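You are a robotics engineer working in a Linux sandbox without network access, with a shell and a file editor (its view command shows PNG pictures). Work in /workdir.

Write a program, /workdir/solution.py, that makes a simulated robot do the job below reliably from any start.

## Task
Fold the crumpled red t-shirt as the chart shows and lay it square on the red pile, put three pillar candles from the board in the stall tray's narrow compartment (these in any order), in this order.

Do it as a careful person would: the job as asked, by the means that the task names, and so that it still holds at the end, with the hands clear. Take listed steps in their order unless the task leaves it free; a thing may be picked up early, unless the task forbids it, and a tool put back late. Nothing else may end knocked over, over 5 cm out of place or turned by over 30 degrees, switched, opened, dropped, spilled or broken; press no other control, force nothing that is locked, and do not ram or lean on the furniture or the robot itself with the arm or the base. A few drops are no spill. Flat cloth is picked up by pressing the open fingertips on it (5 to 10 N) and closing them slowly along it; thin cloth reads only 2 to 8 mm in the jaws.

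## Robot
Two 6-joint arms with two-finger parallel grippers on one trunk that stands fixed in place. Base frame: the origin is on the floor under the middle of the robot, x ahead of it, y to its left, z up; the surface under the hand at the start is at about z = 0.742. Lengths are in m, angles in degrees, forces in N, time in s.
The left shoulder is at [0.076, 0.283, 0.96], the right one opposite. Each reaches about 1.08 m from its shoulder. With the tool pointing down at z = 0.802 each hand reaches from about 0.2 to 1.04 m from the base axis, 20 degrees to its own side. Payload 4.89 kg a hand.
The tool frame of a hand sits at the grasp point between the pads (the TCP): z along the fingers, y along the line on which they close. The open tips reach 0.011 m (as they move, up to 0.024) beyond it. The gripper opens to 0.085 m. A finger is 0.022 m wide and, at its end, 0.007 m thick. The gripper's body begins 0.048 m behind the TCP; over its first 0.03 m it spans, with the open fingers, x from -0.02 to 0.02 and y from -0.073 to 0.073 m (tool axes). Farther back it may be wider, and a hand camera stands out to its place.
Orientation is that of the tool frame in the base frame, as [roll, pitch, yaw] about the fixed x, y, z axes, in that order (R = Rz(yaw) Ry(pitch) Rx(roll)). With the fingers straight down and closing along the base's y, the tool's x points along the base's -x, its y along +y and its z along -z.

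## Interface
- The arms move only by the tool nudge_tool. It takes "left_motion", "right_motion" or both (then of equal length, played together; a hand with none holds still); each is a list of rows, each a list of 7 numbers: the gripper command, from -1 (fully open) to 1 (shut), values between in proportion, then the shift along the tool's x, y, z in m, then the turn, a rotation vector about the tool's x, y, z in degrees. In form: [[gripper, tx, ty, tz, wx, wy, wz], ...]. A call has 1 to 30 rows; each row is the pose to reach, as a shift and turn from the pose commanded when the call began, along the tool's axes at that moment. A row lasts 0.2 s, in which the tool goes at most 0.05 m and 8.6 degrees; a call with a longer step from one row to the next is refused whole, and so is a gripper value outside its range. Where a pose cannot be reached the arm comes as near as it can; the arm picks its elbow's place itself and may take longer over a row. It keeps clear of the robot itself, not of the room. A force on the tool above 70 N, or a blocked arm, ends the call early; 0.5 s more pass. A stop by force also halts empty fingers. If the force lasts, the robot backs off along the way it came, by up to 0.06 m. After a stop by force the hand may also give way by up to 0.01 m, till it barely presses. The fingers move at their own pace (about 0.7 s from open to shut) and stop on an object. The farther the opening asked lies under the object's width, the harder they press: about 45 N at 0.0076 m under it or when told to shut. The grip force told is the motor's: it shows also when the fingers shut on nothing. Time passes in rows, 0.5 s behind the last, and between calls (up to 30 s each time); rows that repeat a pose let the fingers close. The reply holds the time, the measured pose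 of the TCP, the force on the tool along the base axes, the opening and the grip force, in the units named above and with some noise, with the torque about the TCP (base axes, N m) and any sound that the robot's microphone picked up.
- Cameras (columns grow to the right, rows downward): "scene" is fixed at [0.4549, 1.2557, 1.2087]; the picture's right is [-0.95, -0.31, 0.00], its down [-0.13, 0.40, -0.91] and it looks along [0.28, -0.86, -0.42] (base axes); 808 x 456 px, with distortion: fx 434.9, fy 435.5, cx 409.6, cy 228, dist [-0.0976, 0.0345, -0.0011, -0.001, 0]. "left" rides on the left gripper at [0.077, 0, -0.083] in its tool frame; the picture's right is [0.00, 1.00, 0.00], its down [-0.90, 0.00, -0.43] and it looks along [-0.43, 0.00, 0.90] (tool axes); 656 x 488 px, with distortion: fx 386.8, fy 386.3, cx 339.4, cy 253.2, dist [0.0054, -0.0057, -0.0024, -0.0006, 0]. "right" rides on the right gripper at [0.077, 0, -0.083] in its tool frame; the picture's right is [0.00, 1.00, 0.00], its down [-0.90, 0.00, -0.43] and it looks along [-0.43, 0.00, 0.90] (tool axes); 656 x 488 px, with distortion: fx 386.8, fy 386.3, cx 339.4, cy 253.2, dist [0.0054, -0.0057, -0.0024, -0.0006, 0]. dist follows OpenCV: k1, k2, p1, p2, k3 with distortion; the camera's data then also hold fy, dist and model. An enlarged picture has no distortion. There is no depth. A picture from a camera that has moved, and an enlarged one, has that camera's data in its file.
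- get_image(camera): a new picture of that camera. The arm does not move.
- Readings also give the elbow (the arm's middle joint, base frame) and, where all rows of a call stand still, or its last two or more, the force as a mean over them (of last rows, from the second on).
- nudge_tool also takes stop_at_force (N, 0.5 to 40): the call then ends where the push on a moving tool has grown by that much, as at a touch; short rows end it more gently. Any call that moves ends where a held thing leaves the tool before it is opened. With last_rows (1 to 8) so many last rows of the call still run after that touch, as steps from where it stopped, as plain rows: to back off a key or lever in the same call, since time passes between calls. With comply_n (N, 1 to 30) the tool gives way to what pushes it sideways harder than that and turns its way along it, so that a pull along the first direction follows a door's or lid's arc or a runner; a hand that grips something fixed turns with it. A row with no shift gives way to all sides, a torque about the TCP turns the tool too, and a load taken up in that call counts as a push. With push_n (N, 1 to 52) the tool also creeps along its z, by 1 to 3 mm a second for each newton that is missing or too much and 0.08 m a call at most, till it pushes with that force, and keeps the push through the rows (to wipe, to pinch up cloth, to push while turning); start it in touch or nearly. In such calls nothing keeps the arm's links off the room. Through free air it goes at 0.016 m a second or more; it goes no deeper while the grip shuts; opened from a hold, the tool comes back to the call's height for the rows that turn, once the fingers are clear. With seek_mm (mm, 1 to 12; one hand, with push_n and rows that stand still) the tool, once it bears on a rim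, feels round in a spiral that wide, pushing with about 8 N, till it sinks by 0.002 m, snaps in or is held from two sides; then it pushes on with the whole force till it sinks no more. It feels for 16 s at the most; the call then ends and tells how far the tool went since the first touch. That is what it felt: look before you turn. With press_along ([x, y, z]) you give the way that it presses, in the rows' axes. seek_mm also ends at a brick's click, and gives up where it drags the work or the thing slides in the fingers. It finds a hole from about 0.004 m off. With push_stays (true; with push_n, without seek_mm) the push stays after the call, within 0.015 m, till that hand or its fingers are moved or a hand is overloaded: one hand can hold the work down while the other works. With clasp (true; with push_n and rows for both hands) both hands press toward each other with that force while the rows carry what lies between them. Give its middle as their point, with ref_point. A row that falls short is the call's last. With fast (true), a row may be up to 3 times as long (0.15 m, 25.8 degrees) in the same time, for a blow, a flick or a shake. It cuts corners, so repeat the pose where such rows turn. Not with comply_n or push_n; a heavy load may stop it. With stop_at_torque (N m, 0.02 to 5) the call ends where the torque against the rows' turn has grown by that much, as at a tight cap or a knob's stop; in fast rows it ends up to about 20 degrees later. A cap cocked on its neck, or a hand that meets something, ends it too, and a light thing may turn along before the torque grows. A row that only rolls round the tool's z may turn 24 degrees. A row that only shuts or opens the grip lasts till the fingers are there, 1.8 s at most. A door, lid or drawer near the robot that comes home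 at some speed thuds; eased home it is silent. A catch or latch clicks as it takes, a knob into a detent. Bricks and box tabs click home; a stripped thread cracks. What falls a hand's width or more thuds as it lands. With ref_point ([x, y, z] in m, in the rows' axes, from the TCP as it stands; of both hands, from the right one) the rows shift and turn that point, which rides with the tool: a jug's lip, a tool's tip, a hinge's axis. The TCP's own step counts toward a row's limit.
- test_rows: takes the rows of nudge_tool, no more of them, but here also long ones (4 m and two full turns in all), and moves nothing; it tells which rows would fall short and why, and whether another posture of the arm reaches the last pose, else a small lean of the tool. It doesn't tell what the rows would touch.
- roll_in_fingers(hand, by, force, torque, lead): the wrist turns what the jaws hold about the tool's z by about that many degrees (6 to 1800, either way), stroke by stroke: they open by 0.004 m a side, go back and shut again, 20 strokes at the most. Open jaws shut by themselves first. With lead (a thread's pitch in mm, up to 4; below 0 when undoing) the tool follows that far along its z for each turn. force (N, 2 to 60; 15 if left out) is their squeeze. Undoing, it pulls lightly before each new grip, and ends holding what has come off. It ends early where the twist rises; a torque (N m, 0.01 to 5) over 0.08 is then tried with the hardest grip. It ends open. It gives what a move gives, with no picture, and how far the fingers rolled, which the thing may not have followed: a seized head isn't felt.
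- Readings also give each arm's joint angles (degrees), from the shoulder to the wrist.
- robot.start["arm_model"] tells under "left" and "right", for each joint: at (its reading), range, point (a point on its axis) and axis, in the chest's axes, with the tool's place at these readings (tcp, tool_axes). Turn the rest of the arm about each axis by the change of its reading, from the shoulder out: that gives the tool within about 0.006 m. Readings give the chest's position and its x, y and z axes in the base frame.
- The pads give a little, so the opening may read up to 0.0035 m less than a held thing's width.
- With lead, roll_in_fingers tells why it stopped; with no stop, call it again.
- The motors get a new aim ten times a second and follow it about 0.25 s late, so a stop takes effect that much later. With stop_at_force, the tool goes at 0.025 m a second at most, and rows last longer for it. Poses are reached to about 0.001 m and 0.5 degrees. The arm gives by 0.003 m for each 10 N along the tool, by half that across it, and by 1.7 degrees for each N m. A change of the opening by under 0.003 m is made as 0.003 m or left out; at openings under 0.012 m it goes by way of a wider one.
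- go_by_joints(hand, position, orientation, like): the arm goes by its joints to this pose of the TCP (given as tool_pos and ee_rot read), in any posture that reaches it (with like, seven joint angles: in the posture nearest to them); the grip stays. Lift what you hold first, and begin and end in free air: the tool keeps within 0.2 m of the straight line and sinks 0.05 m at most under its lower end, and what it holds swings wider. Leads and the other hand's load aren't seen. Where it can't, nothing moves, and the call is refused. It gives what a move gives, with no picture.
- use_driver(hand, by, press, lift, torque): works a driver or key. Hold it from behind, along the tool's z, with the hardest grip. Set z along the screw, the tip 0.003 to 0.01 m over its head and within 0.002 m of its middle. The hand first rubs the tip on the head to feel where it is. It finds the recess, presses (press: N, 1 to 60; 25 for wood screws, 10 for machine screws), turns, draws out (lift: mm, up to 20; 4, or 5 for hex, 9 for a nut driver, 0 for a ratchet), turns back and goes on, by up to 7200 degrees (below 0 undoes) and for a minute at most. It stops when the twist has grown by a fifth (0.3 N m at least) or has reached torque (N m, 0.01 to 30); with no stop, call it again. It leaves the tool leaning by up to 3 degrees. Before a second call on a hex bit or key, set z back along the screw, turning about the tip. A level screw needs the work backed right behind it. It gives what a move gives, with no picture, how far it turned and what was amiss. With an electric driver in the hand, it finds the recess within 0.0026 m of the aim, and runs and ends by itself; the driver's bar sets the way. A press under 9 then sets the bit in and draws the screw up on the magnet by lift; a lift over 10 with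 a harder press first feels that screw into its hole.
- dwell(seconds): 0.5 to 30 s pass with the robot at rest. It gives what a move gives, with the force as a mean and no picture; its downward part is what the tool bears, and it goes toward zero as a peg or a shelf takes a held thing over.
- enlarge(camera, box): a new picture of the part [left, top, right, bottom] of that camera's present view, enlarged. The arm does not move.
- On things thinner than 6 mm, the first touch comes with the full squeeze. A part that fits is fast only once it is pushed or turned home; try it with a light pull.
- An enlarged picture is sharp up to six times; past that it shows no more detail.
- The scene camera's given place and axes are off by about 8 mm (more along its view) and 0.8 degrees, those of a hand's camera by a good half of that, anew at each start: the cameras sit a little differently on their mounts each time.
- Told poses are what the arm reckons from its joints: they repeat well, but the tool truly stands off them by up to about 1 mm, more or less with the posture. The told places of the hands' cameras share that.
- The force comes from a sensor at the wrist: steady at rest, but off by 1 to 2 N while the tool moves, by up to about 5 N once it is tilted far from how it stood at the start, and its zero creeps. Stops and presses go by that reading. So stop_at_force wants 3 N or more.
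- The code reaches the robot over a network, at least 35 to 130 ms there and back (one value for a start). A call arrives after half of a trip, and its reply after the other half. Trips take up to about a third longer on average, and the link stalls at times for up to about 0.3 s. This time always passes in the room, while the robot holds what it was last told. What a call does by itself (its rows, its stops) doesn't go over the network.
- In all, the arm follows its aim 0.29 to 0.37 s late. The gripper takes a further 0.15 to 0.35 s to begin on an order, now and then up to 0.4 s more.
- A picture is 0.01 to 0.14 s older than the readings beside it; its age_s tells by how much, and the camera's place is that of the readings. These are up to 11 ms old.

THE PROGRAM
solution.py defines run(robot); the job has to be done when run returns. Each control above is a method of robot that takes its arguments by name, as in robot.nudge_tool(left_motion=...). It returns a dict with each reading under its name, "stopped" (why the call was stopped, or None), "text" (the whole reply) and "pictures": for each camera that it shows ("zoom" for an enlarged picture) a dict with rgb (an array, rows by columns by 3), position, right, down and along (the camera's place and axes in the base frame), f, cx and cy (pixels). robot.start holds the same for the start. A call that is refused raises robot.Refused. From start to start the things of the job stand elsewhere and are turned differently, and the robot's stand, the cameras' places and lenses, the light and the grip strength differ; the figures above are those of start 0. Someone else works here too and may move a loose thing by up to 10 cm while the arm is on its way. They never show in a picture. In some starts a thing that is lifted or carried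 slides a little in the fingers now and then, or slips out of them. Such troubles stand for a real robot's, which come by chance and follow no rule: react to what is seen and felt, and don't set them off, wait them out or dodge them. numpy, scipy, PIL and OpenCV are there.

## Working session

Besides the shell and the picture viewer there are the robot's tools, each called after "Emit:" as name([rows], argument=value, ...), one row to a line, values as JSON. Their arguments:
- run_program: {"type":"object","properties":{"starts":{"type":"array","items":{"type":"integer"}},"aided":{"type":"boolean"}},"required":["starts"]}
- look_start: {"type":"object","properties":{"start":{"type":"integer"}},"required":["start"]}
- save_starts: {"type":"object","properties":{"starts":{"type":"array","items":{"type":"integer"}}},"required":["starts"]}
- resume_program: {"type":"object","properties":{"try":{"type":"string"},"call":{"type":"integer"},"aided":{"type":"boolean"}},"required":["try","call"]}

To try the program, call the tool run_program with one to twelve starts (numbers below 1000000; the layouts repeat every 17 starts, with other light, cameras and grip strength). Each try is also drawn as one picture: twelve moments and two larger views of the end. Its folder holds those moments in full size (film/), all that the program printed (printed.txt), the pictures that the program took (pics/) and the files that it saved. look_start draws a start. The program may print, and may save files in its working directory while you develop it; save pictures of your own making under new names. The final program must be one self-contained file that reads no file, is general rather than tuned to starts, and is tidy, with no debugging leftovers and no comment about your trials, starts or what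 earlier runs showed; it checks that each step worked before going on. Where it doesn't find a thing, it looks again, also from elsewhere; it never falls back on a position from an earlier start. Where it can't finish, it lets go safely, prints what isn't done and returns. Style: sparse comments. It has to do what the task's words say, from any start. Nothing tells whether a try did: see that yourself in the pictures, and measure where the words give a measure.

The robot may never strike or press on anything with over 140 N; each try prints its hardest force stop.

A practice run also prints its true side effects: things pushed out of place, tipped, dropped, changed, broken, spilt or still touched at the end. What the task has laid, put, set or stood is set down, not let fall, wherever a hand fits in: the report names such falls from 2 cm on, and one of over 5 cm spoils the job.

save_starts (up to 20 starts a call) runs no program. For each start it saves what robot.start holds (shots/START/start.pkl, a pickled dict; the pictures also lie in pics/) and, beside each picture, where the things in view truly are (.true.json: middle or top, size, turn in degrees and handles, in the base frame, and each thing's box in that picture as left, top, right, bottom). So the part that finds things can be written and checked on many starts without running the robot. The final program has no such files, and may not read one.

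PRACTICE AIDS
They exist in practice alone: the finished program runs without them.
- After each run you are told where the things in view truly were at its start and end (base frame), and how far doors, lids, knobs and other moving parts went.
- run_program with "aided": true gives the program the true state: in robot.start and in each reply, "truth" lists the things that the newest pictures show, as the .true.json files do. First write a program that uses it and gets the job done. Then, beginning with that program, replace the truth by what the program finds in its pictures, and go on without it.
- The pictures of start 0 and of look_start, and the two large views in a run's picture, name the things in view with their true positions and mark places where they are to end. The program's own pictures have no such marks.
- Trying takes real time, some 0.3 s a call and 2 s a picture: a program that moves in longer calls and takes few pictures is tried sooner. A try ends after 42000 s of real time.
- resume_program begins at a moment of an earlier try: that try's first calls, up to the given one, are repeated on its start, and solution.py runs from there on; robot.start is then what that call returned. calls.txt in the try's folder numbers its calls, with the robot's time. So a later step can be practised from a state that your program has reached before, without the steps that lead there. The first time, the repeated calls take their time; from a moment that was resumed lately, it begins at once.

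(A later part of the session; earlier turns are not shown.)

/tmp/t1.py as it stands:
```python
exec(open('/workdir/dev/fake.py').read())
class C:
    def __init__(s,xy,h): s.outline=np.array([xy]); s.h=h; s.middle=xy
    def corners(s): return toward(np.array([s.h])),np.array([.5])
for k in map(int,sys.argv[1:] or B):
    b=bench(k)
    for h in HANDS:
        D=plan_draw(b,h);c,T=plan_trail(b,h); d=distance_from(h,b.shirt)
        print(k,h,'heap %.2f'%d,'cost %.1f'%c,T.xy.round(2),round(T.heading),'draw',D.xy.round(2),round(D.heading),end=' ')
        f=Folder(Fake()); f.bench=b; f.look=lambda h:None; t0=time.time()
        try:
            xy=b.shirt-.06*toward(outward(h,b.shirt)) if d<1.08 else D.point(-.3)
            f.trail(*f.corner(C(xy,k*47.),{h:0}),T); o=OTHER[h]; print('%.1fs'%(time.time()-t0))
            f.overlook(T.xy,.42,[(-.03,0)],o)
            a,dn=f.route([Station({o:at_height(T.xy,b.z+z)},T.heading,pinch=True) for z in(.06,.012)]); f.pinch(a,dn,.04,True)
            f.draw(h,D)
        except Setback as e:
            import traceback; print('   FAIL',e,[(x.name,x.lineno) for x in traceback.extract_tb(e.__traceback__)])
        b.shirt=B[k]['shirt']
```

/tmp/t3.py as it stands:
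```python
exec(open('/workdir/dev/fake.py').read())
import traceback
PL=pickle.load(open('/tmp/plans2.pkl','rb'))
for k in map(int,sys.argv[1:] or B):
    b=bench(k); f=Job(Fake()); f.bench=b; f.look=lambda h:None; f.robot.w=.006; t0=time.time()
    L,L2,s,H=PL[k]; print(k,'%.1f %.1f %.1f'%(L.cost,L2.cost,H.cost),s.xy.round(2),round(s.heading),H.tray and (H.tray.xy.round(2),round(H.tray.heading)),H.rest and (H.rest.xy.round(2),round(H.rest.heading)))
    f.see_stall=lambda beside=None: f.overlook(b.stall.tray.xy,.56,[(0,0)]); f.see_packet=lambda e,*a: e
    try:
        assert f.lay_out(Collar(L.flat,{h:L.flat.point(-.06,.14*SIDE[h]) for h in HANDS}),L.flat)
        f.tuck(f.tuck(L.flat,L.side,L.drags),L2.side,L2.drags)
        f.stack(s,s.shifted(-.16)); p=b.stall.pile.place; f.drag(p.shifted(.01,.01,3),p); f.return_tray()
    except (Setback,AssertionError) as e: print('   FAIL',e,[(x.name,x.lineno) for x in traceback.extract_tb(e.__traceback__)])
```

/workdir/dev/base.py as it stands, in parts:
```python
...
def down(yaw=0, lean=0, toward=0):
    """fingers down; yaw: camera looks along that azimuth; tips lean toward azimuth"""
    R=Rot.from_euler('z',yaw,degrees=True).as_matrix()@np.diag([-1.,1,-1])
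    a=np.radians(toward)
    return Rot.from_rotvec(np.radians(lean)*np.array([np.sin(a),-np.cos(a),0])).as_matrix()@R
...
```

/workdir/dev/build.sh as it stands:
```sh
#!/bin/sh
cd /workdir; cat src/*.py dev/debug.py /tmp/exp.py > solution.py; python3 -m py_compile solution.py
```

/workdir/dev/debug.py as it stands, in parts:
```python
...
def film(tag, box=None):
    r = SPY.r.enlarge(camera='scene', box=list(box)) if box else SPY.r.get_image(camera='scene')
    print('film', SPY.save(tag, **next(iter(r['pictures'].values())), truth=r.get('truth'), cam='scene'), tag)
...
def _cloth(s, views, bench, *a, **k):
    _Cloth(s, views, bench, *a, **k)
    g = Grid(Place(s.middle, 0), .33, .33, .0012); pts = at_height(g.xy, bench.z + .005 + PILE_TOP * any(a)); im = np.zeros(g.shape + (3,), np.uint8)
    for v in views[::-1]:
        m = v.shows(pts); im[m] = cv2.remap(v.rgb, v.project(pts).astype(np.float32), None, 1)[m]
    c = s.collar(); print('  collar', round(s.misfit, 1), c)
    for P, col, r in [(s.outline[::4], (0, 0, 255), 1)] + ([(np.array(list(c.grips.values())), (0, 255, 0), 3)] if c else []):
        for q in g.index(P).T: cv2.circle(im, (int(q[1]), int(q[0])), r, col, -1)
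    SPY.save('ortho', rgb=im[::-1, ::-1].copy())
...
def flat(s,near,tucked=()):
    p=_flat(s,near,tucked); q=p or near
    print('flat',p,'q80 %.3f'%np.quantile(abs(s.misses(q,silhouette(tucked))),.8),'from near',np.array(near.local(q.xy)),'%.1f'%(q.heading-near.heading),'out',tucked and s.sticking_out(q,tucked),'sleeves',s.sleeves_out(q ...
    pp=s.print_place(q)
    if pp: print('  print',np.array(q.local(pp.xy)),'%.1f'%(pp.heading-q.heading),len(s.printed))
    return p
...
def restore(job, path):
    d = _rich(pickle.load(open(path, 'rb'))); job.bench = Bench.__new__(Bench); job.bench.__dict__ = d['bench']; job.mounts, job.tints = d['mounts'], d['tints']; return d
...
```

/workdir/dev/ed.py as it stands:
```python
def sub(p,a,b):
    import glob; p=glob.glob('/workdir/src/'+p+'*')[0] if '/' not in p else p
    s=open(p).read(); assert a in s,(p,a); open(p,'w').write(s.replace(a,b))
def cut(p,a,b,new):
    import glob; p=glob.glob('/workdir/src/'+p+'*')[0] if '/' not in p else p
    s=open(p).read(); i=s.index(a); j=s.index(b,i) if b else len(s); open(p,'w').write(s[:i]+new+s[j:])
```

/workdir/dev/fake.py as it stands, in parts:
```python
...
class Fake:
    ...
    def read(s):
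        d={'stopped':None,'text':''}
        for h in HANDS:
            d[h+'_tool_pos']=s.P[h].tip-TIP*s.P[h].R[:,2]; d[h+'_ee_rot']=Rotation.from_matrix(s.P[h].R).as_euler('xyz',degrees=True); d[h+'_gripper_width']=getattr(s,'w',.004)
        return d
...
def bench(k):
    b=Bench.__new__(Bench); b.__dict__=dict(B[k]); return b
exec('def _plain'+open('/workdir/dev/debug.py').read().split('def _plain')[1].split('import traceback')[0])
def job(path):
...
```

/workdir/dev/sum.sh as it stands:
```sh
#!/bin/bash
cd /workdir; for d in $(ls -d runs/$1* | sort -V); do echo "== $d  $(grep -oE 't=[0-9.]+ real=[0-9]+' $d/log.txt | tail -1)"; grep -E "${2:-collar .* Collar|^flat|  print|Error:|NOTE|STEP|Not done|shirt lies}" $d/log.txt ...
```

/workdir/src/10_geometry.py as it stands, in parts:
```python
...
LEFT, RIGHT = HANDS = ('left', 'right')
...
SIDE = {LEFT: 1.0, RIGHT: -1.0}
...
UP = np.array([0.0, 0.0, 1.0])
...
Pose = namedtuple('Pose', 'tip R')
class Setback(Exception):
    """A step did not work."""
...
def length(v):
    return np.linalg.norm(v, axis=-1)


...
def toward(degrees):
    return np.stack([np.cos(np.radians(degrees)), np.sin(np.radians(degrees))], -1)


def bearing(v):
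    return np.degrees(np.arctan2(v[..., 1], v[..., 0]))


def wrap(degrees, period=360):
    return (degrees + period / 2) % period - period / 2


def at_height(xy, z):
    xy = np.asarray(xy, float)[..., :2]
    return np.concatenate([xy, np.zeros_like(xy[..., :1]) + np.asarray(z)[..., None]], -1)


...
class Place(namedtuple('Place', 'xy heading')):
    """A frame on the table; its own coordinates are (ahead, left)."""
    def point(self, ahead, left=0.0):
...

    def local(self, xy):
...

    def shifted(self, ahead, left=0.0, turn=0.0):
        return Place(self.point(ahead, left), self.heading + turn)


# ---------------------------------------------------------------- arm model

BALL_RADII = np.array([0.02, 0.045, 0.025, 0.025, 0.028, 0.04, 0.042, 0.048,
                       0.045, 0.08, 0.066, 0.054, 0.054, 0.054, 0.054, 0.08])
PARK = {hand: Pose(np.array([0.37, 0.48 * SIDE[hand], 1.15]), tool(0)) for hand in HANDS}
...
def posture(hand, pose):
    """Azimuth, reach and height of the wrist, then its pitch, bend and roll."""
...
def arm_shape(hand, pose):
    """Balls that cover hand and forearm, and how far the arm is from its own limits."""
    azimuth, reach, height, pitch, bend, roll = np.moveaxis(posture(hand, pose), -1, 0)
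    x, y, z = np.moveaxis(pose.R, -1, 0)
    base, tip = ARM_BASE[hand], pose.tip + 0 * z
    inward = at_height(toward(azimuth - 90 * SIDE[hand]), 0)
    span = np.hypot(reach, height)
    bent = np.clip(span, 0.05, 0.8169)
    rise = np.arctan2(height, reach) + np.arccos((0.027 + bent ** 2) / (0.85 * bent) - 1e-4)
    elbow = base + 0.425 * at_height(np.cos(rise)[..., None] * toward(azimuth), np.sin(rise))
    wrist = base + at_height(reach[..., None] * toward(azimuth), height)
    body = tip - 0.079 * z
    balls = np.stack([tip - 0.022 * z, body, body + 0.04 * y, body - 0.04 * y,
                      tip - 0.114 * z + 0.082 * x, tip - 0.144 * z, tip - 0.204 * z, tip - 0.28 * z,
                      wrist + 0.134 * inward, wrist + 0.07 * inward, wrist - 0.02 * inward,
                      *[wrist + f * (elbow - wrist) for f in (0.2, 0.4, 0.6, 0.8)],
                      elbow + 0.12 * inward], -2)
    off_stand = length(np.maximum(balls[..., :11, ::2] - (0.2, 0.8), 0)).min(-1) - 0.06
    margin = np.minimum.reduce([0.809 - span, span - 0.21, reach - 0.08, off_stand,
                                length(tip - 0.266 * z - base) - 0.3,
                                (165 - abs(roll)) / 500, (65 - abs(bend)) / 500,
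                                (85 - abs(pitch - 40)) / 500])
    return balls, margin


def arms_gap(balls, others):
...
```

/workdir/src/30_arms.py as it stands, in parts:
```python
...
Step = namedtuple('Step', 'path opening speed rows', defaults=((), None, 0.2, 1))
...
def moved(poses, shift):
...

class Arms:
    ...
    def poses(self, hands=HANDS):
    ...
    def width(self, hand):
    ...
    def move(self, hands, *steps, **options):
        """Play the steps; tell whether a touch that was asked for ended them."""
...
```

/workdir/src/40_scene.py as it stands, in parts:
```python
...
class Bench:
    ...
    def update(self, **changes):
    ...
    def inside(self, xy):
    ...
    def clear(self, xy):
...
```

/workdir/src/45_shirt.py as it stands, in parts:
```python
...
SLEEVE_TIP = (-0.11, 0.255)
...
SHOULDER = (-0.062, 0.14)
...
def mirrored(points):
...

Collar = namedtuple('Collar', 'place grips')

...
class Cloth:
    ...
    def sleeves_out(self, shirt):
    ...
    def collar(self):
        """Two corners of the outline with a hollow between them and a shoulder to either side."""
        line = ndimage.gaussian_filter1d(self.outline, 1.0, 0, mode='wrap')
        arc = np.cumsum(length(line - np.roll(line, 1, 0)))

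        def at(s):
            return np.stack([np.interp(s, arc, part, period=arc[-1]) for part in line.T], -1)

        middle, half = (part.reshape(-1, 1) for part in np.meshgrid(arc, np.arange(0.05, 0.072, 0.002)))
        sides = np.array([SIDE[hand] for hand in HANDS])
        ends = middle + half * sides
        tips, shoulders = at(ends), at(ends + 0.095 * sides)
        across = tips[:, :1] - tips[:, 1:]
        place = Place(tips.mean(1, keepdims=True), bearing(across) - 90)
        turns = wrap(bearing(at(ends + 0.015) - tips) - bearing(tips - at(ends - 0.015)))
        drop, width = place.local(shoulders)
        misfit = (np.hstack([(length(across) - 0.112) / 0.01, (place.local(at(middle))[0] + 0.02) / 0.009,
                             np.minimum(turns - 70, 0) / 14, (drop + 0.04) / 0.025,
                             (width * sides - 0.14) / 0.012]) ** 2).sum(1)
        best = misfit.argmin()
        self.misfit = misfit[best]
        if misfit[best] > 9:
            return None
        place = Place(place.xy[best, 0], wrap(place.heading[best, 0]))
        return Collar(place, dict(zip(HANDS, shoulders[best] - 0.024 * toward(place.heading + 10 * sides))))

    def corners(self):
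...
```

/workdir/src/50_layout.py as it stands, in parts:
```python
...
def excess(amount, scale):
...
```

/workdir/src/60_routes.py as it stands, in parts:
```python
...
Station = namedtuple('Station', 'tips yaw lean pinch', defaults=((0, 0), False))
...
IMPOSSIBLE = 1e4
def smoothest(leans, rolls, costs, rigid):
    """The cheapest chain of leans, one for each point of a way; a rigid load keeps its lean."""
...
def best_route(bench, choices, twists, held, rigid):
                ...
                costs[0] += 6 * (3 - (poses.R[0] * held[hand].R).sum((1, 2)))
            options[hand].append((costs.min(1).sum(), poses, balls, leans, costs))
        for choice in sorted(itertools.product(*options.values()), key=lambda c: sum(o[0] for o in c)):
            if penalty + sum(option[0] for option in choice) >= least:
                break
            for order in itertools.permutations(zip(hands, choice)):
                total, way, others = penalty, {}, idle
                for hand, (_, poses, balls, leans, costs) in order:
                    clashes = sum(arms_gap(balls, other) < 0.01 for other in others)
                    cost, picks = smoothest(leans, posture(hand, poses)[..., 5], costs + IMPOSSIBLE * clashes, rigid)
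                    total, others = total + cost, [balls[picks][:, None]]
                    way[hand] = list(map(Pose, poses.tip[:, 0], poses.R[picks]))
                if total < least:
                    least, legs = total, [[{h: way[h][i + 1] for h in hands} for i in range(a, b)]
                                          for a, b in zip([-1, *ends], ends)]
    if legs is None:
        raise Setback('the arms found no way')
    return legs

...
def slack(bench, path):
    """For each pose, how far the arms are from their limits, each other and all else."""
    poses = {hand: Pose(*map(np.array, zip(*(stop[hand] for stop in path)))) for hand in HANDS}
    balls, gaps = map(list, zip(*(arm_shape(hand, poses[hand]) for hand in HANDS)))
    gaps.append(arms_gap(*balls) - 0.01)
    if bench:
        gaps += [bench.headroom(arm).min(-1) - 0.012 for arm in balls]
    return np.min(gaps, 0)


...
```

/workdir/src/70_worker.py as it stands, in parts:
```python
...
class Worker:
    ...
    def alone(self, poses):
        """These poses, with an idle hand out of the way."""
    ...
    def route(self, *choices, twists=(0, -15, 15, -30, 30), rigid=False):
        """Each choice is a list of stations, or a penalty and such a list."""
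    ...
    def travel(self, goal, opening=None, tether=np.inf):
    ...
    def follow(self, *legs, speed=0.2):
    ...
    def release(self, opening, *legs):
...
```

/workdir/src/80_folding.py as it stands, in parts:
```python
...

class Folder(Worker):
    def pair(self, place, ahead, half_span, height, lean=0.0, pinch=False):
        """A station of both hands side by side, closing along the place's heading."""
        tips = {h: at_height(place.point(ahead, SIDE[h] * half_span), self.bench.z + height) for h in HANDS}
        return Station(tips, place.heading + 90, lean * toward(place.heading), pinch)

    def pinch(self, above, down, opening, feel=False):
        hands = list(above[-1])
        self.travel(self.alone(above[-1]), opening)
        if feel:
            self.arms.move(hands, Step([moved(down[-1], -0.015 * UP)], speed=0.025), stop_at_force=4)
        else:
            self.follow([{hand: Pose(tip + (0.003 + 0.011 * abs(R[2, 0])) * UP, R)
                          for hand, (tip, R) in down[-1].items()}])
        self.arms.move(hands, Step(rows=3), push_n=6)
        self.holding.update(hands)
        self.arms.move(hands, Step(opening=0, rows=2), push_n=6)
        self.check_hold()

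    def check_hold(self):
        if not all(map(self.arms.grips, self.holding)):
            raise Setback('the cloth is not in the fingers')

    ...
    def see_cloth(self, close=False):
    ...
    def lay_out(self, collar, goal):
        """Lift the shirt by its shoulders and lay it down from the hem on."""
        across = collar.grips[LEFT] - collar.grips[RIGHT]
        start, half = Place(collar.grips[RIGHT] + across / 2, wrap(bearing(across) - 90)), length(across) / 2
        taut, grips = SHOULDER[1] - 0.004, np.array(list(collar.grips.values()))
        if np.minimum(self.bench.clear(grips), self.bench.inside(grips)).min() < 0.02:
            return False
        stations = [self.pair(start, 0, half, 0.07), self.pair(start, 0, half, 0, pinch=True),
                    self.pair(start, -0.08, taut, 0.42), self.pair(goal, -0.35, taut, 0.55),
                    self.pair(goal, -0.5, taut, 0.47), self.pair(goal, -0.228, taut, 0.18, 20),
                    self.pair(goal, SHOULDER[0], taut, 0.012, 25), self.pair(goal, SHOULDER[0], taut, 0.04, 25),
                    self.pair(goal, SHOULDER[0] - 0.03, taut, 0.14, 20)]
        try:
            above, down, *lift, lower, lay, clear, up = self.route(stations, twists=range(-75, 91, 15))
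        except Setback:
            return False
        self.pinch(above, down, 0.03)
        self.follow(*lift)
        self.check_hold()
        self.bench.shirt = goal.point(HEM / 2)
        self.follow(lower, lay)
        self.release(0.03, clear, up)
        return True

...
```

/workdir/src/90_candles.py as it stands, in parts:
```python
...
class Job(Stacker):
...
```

```bash
cd /workdir && python3 - <<'E'
exec(open('dev/ed.py').read())
sub('10',"""[0.02, 0.045, 0.025, 0.025, 0.028, 0.04, 0.042, 0.048,
                       0.045, 0.08, 0.066, 0.054, 0.054, 0.054, 0.054, 0.08]""","""[0.02, 0.045, 0.025, 0.025, 0.028, 0.046, 0.045, 0.049, 0.056, 0.066,
                       0.066, 0.054, 0.054, 0.054, 0.054, 0.109, 0.092, 0.064, 0.06]""")
sub('10',"""                      elbow + 0.12 * inward], -2)""","""                      *[elbow + 0.138 * inward + f * (base - elbow) for f in (0, 0.17, 0.36, 0.58)]], -2)""")
sub('60',"""                    clashes = sum(arms_gap(balls, other) < 0.01 for other in others)
                    cost, picks = smoothest(leans, posture(hand, poses)[..., 5], costs + IMPOSSIBLE * clashes, rigid)
""","""                    for gap in (arms_gap(balls, other) for other in others):
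                        costs = costs + IMPOSSIBLE * (gap < 0.012) + excess(0.05 - gap[..., None], 0.012)
                    cost, picks = smoothest(leans, posture(hand, poses)[..., 5], costs, rigid)
""")
sub('60',"arms_gap(*balls) - 0.01)","arms_gap(*balls) - 0.025)")
E
(python3 /tmp/t3.py > /tmp/o3.txt 2>&1 &  python3 /tmp/t1.py > /tmp/o1.txt 2>&1; wait); cut -c1-250 /tmp/o3.txt; grep -E -B1 "FAIL|SLACK" /tmp/o1.txt | cut -c1-330; ASP=1 python3 dev/sheet.py 050_start105 5 380 ortho
```

```text
0 33.6 22.4 21.4 [0.97 0.31] -4 (array([0.67, 0.5 ]), -33) (array([0.87, 0.22]), -30)
   FAIL the arms found no free way [('<module>', 10), ('tuck', 198), ('pinch', 13), ('travel', 31), ('free_way', 113)]
1 3.1 3.1 3.1 [0.88 0.05] 1 None None
2 6.2 4.4 3.8 [ 1.02 -0.22] -8 (array([0.78, 0.1 ]), -13) None
3 2.3 1.7 1.5 [0.87 0.1 ] 10 None None
4 3.4 3.4 3.4 [ 0.87 -0.01] -17 (array([0.64, 0.36]), -23) None
5 7.5 5.8 5.4 [ 0.9  -0.12] -47 (array([0.86, 0.28]), -47) None
6 4.2 3.7 3.7 [ 0.87 -0.12] -32 (array([0.79, 0.28]), -41) None
7 3.6 3.1 3.1 [ 0.84 -0.  ] 1 (array([0.54, 0.28]), 6) None
8 20.1 18.0 17.5 [0.86 0.34] -5 (array([0.56, 0.54]), -20) (array([0.57, 0.28]), -20)
9 3.7 2.0 1.8 [ 0.98 -0.27] -14 None None
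10 4.8 4.0 3.9 [ 0.9  -0.15] -35 (array([0.82, 0.27]), -47) None
11 3.4 3.3 3.3 [ 0.85 -0.03] -17 (array([0.62, 0.32]), -17) None
12 1.5 1.2 1.0 [ 0.83 -0.03] -7 None None
13 3.5 3.5 3.5 [0.87 0.06] 4 (array([0.55, 0.32]), 7) None
14 17.5 11.2 5.1 [ 1.07 -0.17] -6 (array([0.83, 0.14]), -14) None
15 5.0 2.3 1.7 [ 1.02 -0.2 ] -11 None None
16 3.6 3.5 3.4 [0.82 0.04] 6 (array([0.55, 0.29]), 11) None
5 right heap 0.65 cost 0.0 [ 0.76 -0.01] -90 draw [0.91 0.08] -27 4.6s
   SLACK -0.005 [(array([ 0.75, -0.  ,  1.04]), array([-22.45,   0.73,   0.35,  -7.9 ,   1.27,   9.06]), np.float64(-0.00510542961319016)), (array([ 0.76, -0.29,  1.09]), array([ 3.24,  0.52,  0.34, 20.48, -9.18, -3.42]), np.float64(0.11163030108914751))] travel overlook
--
10 left heap 1.08 cost 0.0 [0.74 0.03] 90 draw [ 0.85 -0.01] 0 1.8s
   SLACK -0.026 [(array([0.91, 0.17, 1.35]), array([ -11.03,    0.63,    0.49,   46.94,   12.28, -177.95]), np.float64(-0.025903941472467808)), (array([ 0.91, -0.27,  0.99]), array([-2.69,  0.67,  0.24, 18.24, 13.16, -8.07]), np.float64(0.09657641001676098))] follow draw
```

View /tmp/a.png

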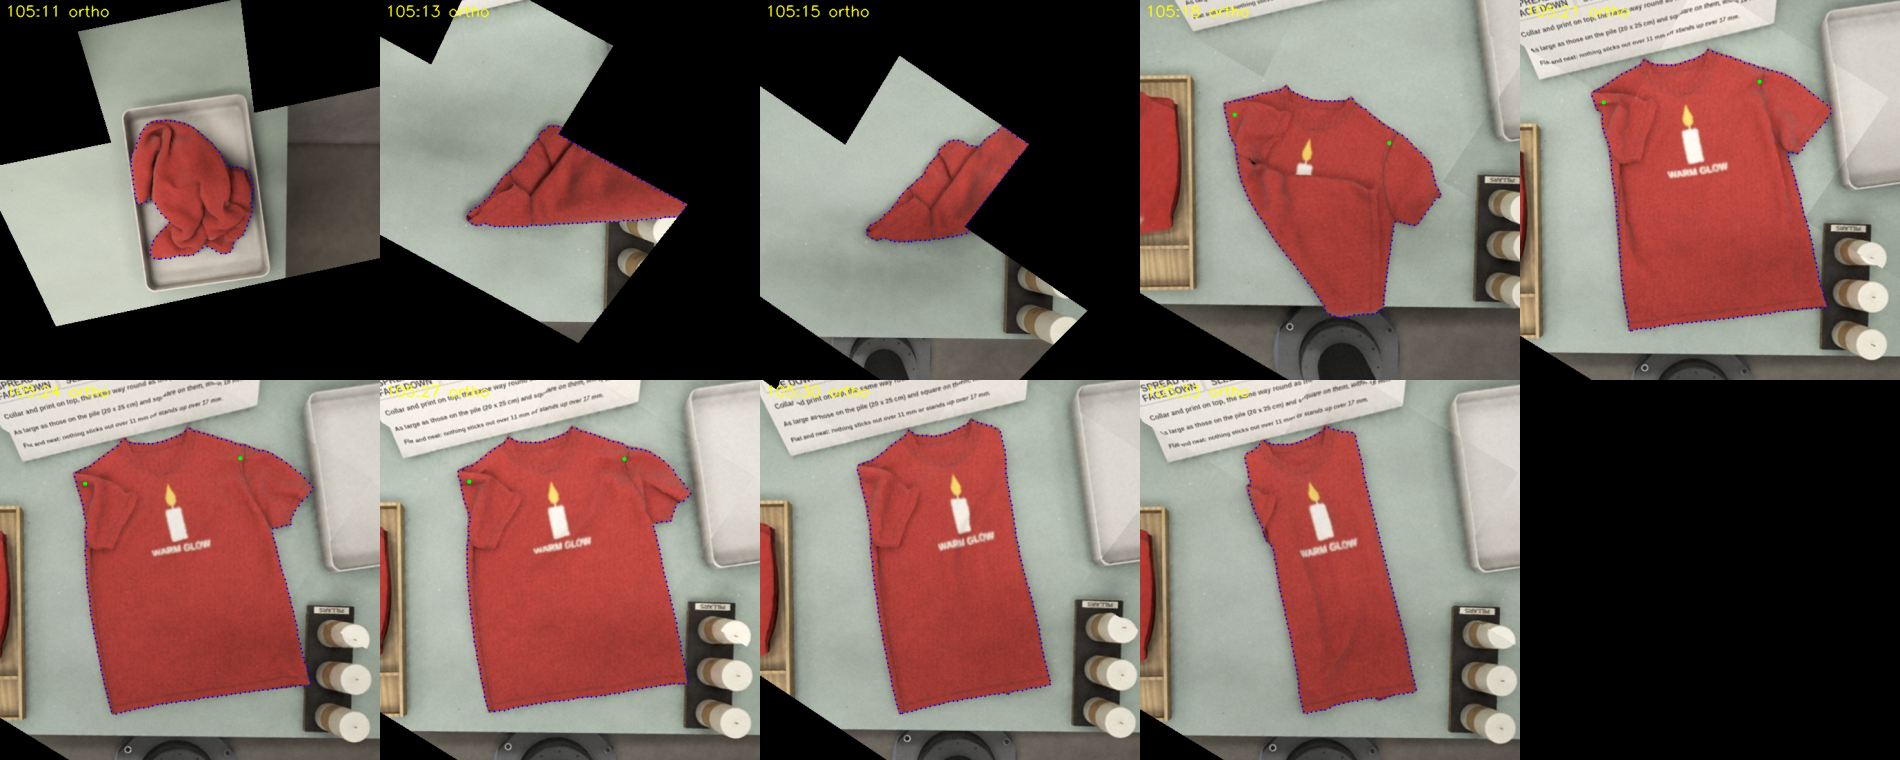

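```bash
cd /workdir && python3 - <<'E'
exec(open('dev/ed.py').read())
sub('45',"Collar = namedtuple('Collar', 'place grips')","""# Where to take the shoulders, left and right: on the table and in the flat shirt's frame.
Collar = namedtuple('Collar', 'place grips spots')""")
sub('45',"""        return Collar(place, dict(zip(HANDS, shoulders[best] - 0.024 * toward(place.heading + 10 * sides))))
""","""        # A grip moves toward the collar to keep off other things and off a folded sleeve.
        inward = np.linspace(0, 0.06, 5)[:, None]
        grips = at(ends[best] + (0.095 - inward) * sides) - 0.024 * toward(place.heading + 10 * sides)
        sleeve_out = place.local(at(ends[best] + 0.19 * sides))[1] * sides > 0.17
        fit = (np.minimum(self.bench.clear(grips), self.bench.inside(grips)) > 0.02) & (sleeve_out | (inward > 0.04))
        spots = SHOULDER + inward[fit.argmax(0)] * toward(-67)
        return Collar(place, grips[fit.argmax(0), [0, 1]] if fit.any(0).all() else None, spots * [(1, 1), (1, -1)])
""")
cut('80',"        across = collar.grips[LEFT]","        try:","""        if collar.grips is None:
            return False
        (start, half), (end, taut) = between(*collar.grips), between(*goal.point(*collar.spots.T))
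        stations = [self.pair(start, 0, half, 0.07), self.pair(start, 0, half, 0, pinch=True)]
        stations += [self.pair(place, ahead, taut - 0.004, height, lean) for place, ahead, height, lean in (
            (start, -0.08, 0.42, 0), (end, -0.288, 0.55, 0), (end, -0.438, 0.47, 0), (end, -0.166, 0.18, 20),
            (end, 0, 0.012, 25), (end, 0, 0.04, 25), (end, -0.03, 0.14, 20))]
""")
sub('10',"""        return Place(self.point(ahead, left), self.heading + turn)
""","""        return Place(self.point(ahead, left), self.heading + turn)


def between(left, right):
    \"\"\"The place that has these two spots at its sides, and how far they are from it.\"\"\"
    return Place((left + right) / 2, wrap(bearing(left - right) - 90)), length(left - right) / 2
""")
sub('/workdir/dev/debug.py',"([(np.array(list(c.grips.values())), (0, 255, 0), 3)] if c else [])","([(c.grips, (0, 255, 0), 3)] if c and c.grips is not None else [])")
sub('/tmp/t3.py',"Collar(L.flat,{h:L.flat.point(-.06,.14*SIDE[h]) for h in HANDS})","Collar(L.flat,L.flat.point(-.06,[.14,-.14]),mirrored(np.array([SHOULDER])))")
E
cat > /tmp/exp.py <<'E'
def shake_out(self, shirt, side, line=0.14):
    def station(hands, across, height, stretch=0.003, pinch=False):
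        spots = shirt.point(np.array([-0.066,-0.44]) + (stretch, -stretch), side * (across - line))
        return Station(dict(zip(hands, at_height(spots, self.bench.z + height))), shirt.heading, pinch=pinch)
    w = SLEEVE_TIP[1] + line
    above, down, lift, *lay, clear, up = self.route(*([station(hands, 0, 0.07, 0), station(hands, 0, 0, 0, True),
        *(station(hands, *s) for s in ((w-.1, w+.04), (w+.02, w+.02), (0.15, 0.16), (0, 0.012), (0, 0.04), (0, .14)))] for hands in (HANDS, HANDS[::-1])))
    self.pinch(above, down, 0.03); self.follow(lift); film('hang'); self.follow(*lay); self.release(0.03, clear, up)
def main(robot):
    job=Job(robot); d=restore(job,'/workdir/runs/050_start105/state54.pkl'); goal=d['args'][1]
    c=job.see_cloth(); job.lay_out(c.collar(),goal); c=job.see_cloth(); s=c.flat(c.collar().place)
    if not c.sleeves_out(s):
        shake_out(job,s,1); c=job.see_cloth(); s=c.flat(c.collar().place)
_C=Collar
def Collar(*a): return _C(*(a+(None,))[:3])
E
dev/build.sh
```

```text
(no output)
```

Emit:
resume_program(try="050_start105", call=54)

```text
start 105: the program ran to its end; ended at 159 s after 10 calls; force stops 0; side effects: shop tee is still touched; picture: runs/053_start105/film.png
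truly, at the start (base frame, m): red t-shirt middle [0.814, -0.251, 0.759], its own corners (two of the hem, then the upper outer ends) [[0.799, -0.33, 0.738], [0.701, -0.188, 0.738], [0.83, -0.183, 0.738], [0.829, -0.269, 0.737]], the middle of its top edge [0.832, -0.18, 0.738], 19% lying open; pillar candle middle [0.458, -0.192, 0.779], turned 88.0 degrees; stall tray's narrow compartment top [0.419, 0.458, 0.738], turned -89.0 degrees; pillar candle middle [0.529, -0.194, 0.779], turned 88.0 degrees; pillar candle middle [0.386, -0.19, 0.779], turned 88.0 degrees; plastic tray middle [0.796, -0.266, 0.751], turned -82.0 degrees; board middle [0.468, -0.192, 0.737], turned 88.0 degrees
truly, at the end (base frame, m): red t-shirt middle [0.56, 0.004, 0.78], its own corners (two of the hem, then the upper outer ends) [[0.341, 0.096, 0.74], [0.436, -0.12, 0.734], [0.599, -0.116, 0.844], [0.55, 0.182, 0.767]], the middle of its top edge [0.653, -0.026, 0.814], 39% lying open; pillar candle middle [0.458, -0.192, 0.779], turned 88.0 degrees; stall tray's narrow compartment top [0.419, 0.458, 0.738], turned -89.0 degrees; pillar candle middle [0.529, -0.194, 0.779], turned 88.0 degrees; pillar candle middle [0.386, -0.19, 0.779], turned 88.0 degrees; board middle [0.468, -0.192, 0.737], turned 88.0 degrees; folded red t-shirt middle [0.595, 0.459, 0.77], turned -89.0 degrees; plastic tray middle [0.796, -0.266, 0.751], turned -82.0 degrees; folded red t-shirt middle [0.602, 0.463, 0.749], turned -90.0 degrees; stall tray middle [0.563, 0.46, 0.744], turned -89.0 degrees; folding chart middle [0.972, 0.158, 0.865], turned -77.0 degrees
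```

```bash
cd /workdir; dev/sum.sh 053; ASP=1 python3 dev/sheet.py 053 4 450 ortho hang
```

```text
== runs/053_start105  t=159.2 real=174
  collar 0.7 Collar(place=Place(xy=([0.872, 0.101]), heading=(8.447)), grips=([[ 0.815,  0.19 ],
STEP lay_out call 4 t=135.5 Place(xy=([0.868, 0.098]), heading=(8.010))
```

View /tmp/a.png

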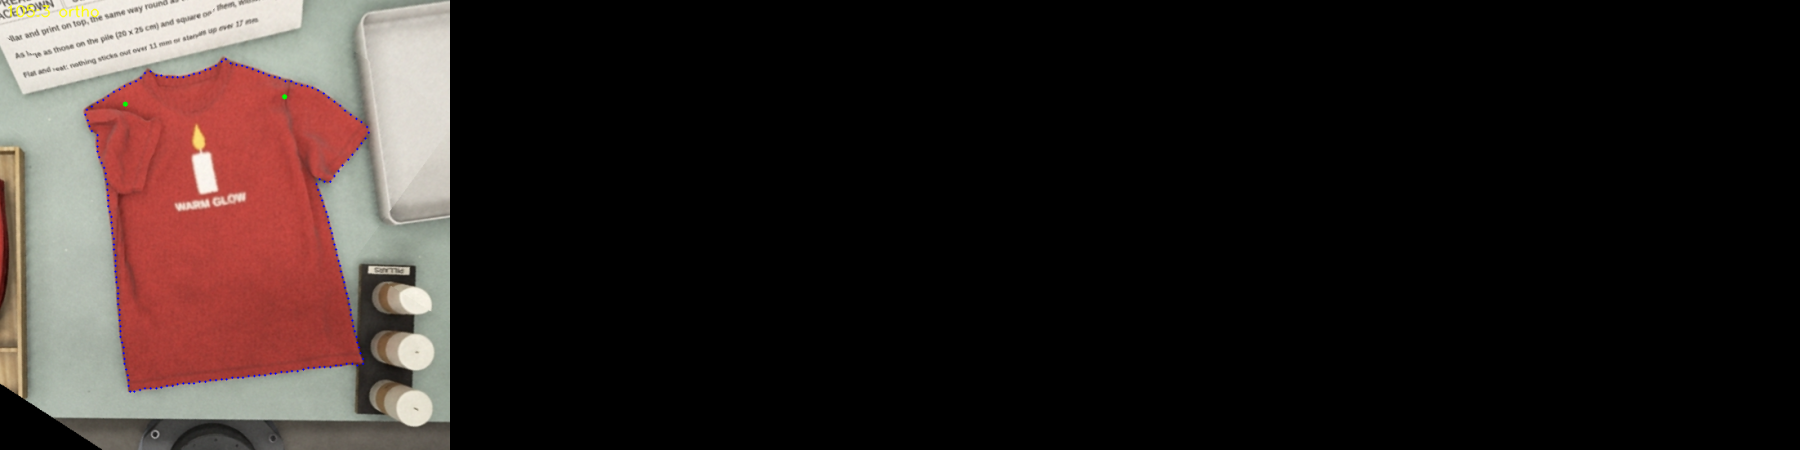

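```bash
cd /workdir && tail -28 runs/053_start105/log.txt | cut -c1-330; ls runs/053_start105/film
```

```text
       [-0.062, -0.14 ]]))
STEP lay_out call 4 t=135.5 Place(xy=array([0.868, 0.098]), heading=np.float64(8.010904834871868))
  route l: yaw -87 leans [0, 0, 0, 0, 0, 30, 30, 30, 20] r: yaw -87 leans [0, 0, 10, 10, 10, 30, 30, 30, 20]
  [lay_out/pinch/travel] t=142.7 real=9 l: p=[0.8172, 0.19, 0.8277] F=[-0.3, -0.1, 0.2] w=0.0297 r: p=[0.8271, -0.0439, 0.8275] F=[-0.1, 0.6, -0.2] w=0.0304
  [lay_out/pinch/follow] t=143.9 real=13 l: p=[0.8148, 0.1904, 0.7601] F=[-0.8, 0.6, 2.3] w=0.0297 r: p=[0.8257, -0.0433, 0.7605] F=[0.4, 0.5, 0.7] w=0.0304
  [main/lay_out/pinch] t=145.2 real=24 l: p=[0.8146, 0.1905, 0.7597] F=[-0.53, 0.79, 4.15] w=0.0297 r: p=[0.8261, -0.0432, 0.7587] F=[-0.84, 0.1, 4.77] w=0.0307
  [main/lay_out/pinch] t=151.2 real=89 l: p=[0.8142, 0.19, 0.76] F=[-1.39, 0.57, 5.97] w=0.0017 r: p=[0.8261, -0.0435, 0.7596] F=[-0.45, 0.6, 5.61] w=0.004
  [main/lay_out/follow] t=156.6 real=147 l: p=[0.3741, 0.1566, 1.2237] F=[0.0, 0.5, -0.7] w=0.0013 r: p=[0.3862, -0.0757, 1.2249] F=[0.2, -0.3, -0.2] w=0.004
  [main/lay_out/follow] t=159.2 real=174 l: p=[0.6132, 0.1734, 0.9555] F=[-1.3, 0.8, 0.4] w=0.0 r: p=[0.6306, -0.0567, 0.9558] F=[0.9, 0.2, -0.6] w=0.004 stopped in row 10 (left hand): the held thing left the tool; the commanded pose is now the measured one
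CRASH Traceback (most recent call last):
  File "solution.py", line 1691, in run
    try: main(Spy(robot))
         ~~~~^^^^^^^^^^^^
  File "solution.py", line 1703, in main
    c=job.see_cloth(); job.lay_out(c.collar(),goal); c=job.see_cloth(); s=c.flat(c.collar().place)
                       ~~~~~~~~~~~^^^^^^^^^^^^^^^^^
  File "solution.py", line 1686, in traced
    return old(s, *a, **k)
  File "solution.py", line 1289, in lay_out
    self.follow(lower, lay)
    ~~~~~~~~~~~^^^^^^^^^^^^
  File "solution.py", line 1045, in follow
    self.arms.move(list(legs[0][0]), *(Step(leg, speed=speed) for leg in legs))
    ~~~~~~~~~~~~~~^^^^^^^^^^^^^^^^^^^^^^^^^^^^^^^^^^^^^^^^^^^^^^^^^^^^^^^^^^^^^
  File "solution.py", line 359, in move
    raise Setback(stopped)
<run_path>.Setback: stopped in row 10 (left hand): the held thing left the tool; the commanded pose is now the measured one

00_0s.png
01_13s.png
02_25s.png
03_40s.png
04_52s.png
05_65s.png
06_80s.png
07_96s.png
08_109s.png
09_126s.png
10_143s.png
11_159s.png
```

```bash
cd /workdir && grep -c "left the tool" runs/*/log.txt runs/*/printed.txt 2>/dev/null | grep -v ":0"; for d in runs/04[0-9]* runs/05*; do python3 - $d <<'E'
import sys,re
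o=[]
try: L=open(sys.argv[1]+'/log.txt').read().split('\n')
except: L=[]
for l in L:
    m=re.match(r'  \[(\S+)/pinch\]',l)
    w=[float(x) for x in re.findall(r'w=([\d.]+)',l)]
    if m and w and max(w)<.02: o.append(m[1].split('/')[-1][:4]+':'+'/'.join('%.1f'%(1000*x) for x in w))
    if 'left the tool' in l: o.append('SLIP')
if o: print(sys.argv[1][5:],*o)
E
done
```

```text
runs/007_start37/log.txt:1
runs/048_start104/log.txt:2
runs/053_start105/log.txt:2
runs/005_start20/printed.txt:1
runs/005_start3/printed.txt:1
runs/005_start37/printed.txt:1
041_start0 take:3.6 take:3.6
041_start3 take:4.0 take:5.1
041_start5 take:4.0
041_start8 take:4.2 take:2.3 lay_:4.2/2.7
044_start1 take:4.9 take:4.3 take:4.3 take:2.7 take:3.2 take:3.5 take:3.5 take:3.2 take:4.3 take:4.3 take:3.5 take:4.1 take:3.2 take:3.5 lay_:4.9/4.1 tuck:4.9/3.5 tuck:4.9/4.3
048_start104 SLIP SLIP
049_start104 trai:4.3 take:4.3 lay_:3.1/4.0 tuck:3.7/3.1 tuck:4.0/4.3 trai:4.0 take:4.0
050_start105 trai:4.3 take:3.6 lay_:3.3/3.3 lay_:4.0/5.0 lay_:6.3/4.3 tuck:4.3/5.3 tuck:4.0/4.0 carr:7.9/4.3
050_start121 trai:4.0 take:4.4 trai:4.0 take:3.2
053_start105 lay_:1.7/4.0 SLIP SLIP
```

```bash
cd /workdir && python3 - <<'E'
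exec(open('dev/ed.py').read())
cut('80',"        hands = list(above[-1])\n","    def check_hold","""        arms, hands = self.arms, list(above[-1])
        self.travel(self.alone(above[-1]), opening)
        self.holding.update(hands)
        for _ in range(3):
            spots = {hand: down[-1][hand] for hand in hands}
            if feel:
                arms.move(hands, Step([moved(spots, -0.015 * UP)], speed=0.025), stop_at_force=4)
            else:
                self.follow([{h: Pose(tip + (0.003 + 0.011 * abs(R[2, 0])) * UP, R) for h, (tip, R) in spots.items()}])
            arms.move(hands, Step(rows=3), push_n=6)
            arms.move(hands, Step(opening=0, rows=2), push_n=6)
            hands = [hand for hand in hands if arms.width(hand) < FIRM_PINCH]
            if not hands:
                return
            opening += 0.008
            arms.move(hands, Step(opening=0.015), Step([moved(arms.poses(hands), 0.03 * UP)]), Step(opening=opening))
        raise Setback('the cloth would not be pinched')

""")
sub('80',"class Folder(Worker):","FIRM_PINCH = 0.0022\n\n\nclass Folder(Worker):")
E
dev/build.sh
```

```text
(no output)
```

Emit:
resume_program(try="050_start105", call=54)

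```text
start 105: the program ran to its end; ended at 209 s after 31 calls; force stops 0; side effects: none; picture: runs/054_start105/film.png
truly, at the start (base frame, m): red t-shirt middle [0.814, -0.251, 0.759], its own corners (two of the hem, then the upper outer ends) [[0.799, -0.33, 0.738], [0.701, -0.188, 0.738], [0.83, -0.183, 0.738], [0.829, -0.269, 0.737]], the middle of its top edge [0.832, -0.18, 0.738], 19% lying open; pillar candle middle [0.458, -0.192, 0.779], turned 88.0 degrees; stall tray's narrow compartment top [0.419, 0.458, 0.738], turned -89.0 degrees; pillar candle middle [0.529, -0.194, 0.779], turned 88.0 degrees; pillar candle middle [0.386, -0.19, 0.779], turned 88.0 degrees; plastic tray middle [0.796, -0.266, 0.751], turned -82.0 degrees; board middle [0.468, -0.192, 0.737], turned 88.0 degrees
truly, at the end (base frame, m): red t-shirt middle [0.649, 0.071, 0.738], its own corners (two of the hem, then the upper outer ends) [[0.376, 0.16, 0.74], [0.44, -0.138, 0.734], [0.776, -0.037, 0.734], [0.72, 0.311, 0.734]], the middle of its top edge [0.857, 0.099, 0.734], 84% lying open; pillar candle middle [0.458, -0.192, 0.779], turned 88.0 degrees; stall tray's narrow compartment top [0.419, 0.458, 0.738], turned -89.0 degrees; pillar candle middle [0.529, -0.194, 0.779], turned 88.0 degrees; pillar candle middle [0.386, -0.19, 0.779], turned 88.0 degrees
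```

```bash
cd /workdir; dev/sum.sh 054 'pinch\]|^flat|Setback|Error'; ASP=1 python3 dev/sheet.py 054 4 450 ortho hang
```

```text
== runs/054_start105  t=208.7 real=446
  [main/lay_out/pinch] t=145.6 real=24 l: p=[0.814, 0.190, 0.759] F=[-0.26, 0.99, 4.38] w=0.029 r: p=[0.826, -0.042, 0.758] F=[-1.0, -0.53, 4.79] w=0.030
  [main/lay_out/pinch] t=151.6 real=88 l: p=[0.815, 0.19, 0.759] F=[-1.75, 0.83, 5.81] w=0.001 r: p=[0.826, -0.042, 0.759] F=[0.42, 0.92, 6.12] w=0.005
  [main/lay_out/pinch] t=154.5 real=117 l: p=[0.814, 0.191, 0.787] F=[0.0, 0.2, -0.3] w=0.038
  [main/lay_out/pinch] t=156.8 real=138 l: p=[0.814, 0.189, 0.759] F=[-0.25, 0.2, 3.75] w=0.038
  [main/lay_out/pinch] t=158.4 real=156 l: p=[0.815, 0.189, 0.760] F=[0.35, 0.58, 6.29] w=0.002
flat Place(xy=([0.867, 0.098]), heading=(10.067)) q80 0.017 from near [ 0.007 -0.003] -6.0 out () sleeves False
  [main/shake_out/pinch] t=187.0 real=278 l: p=[0.827, -0.052, 0.758] F=[-0.17, 0.22, 4.27] w=0.030 r: p=[0.461, -0.115, 0.759] F=[0.31, 0.81, 4.28] w=0.03
  [main/shake_out/pinch] t=192.9 real=342 l: p=[0.827, -0.051, 0.759] F=[-0.01, -0.32, 5.39] w=0.002 r: p=[0.461, -0.115, 0.760] F=[-0.95, 0.27, 6.16] w=0.004
flat Place(xy=([0.873, 0.098]), heading=(9.629)) q80 0.012 from near [ 0.003 -0.001] 1.1 out () sleeves False
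```

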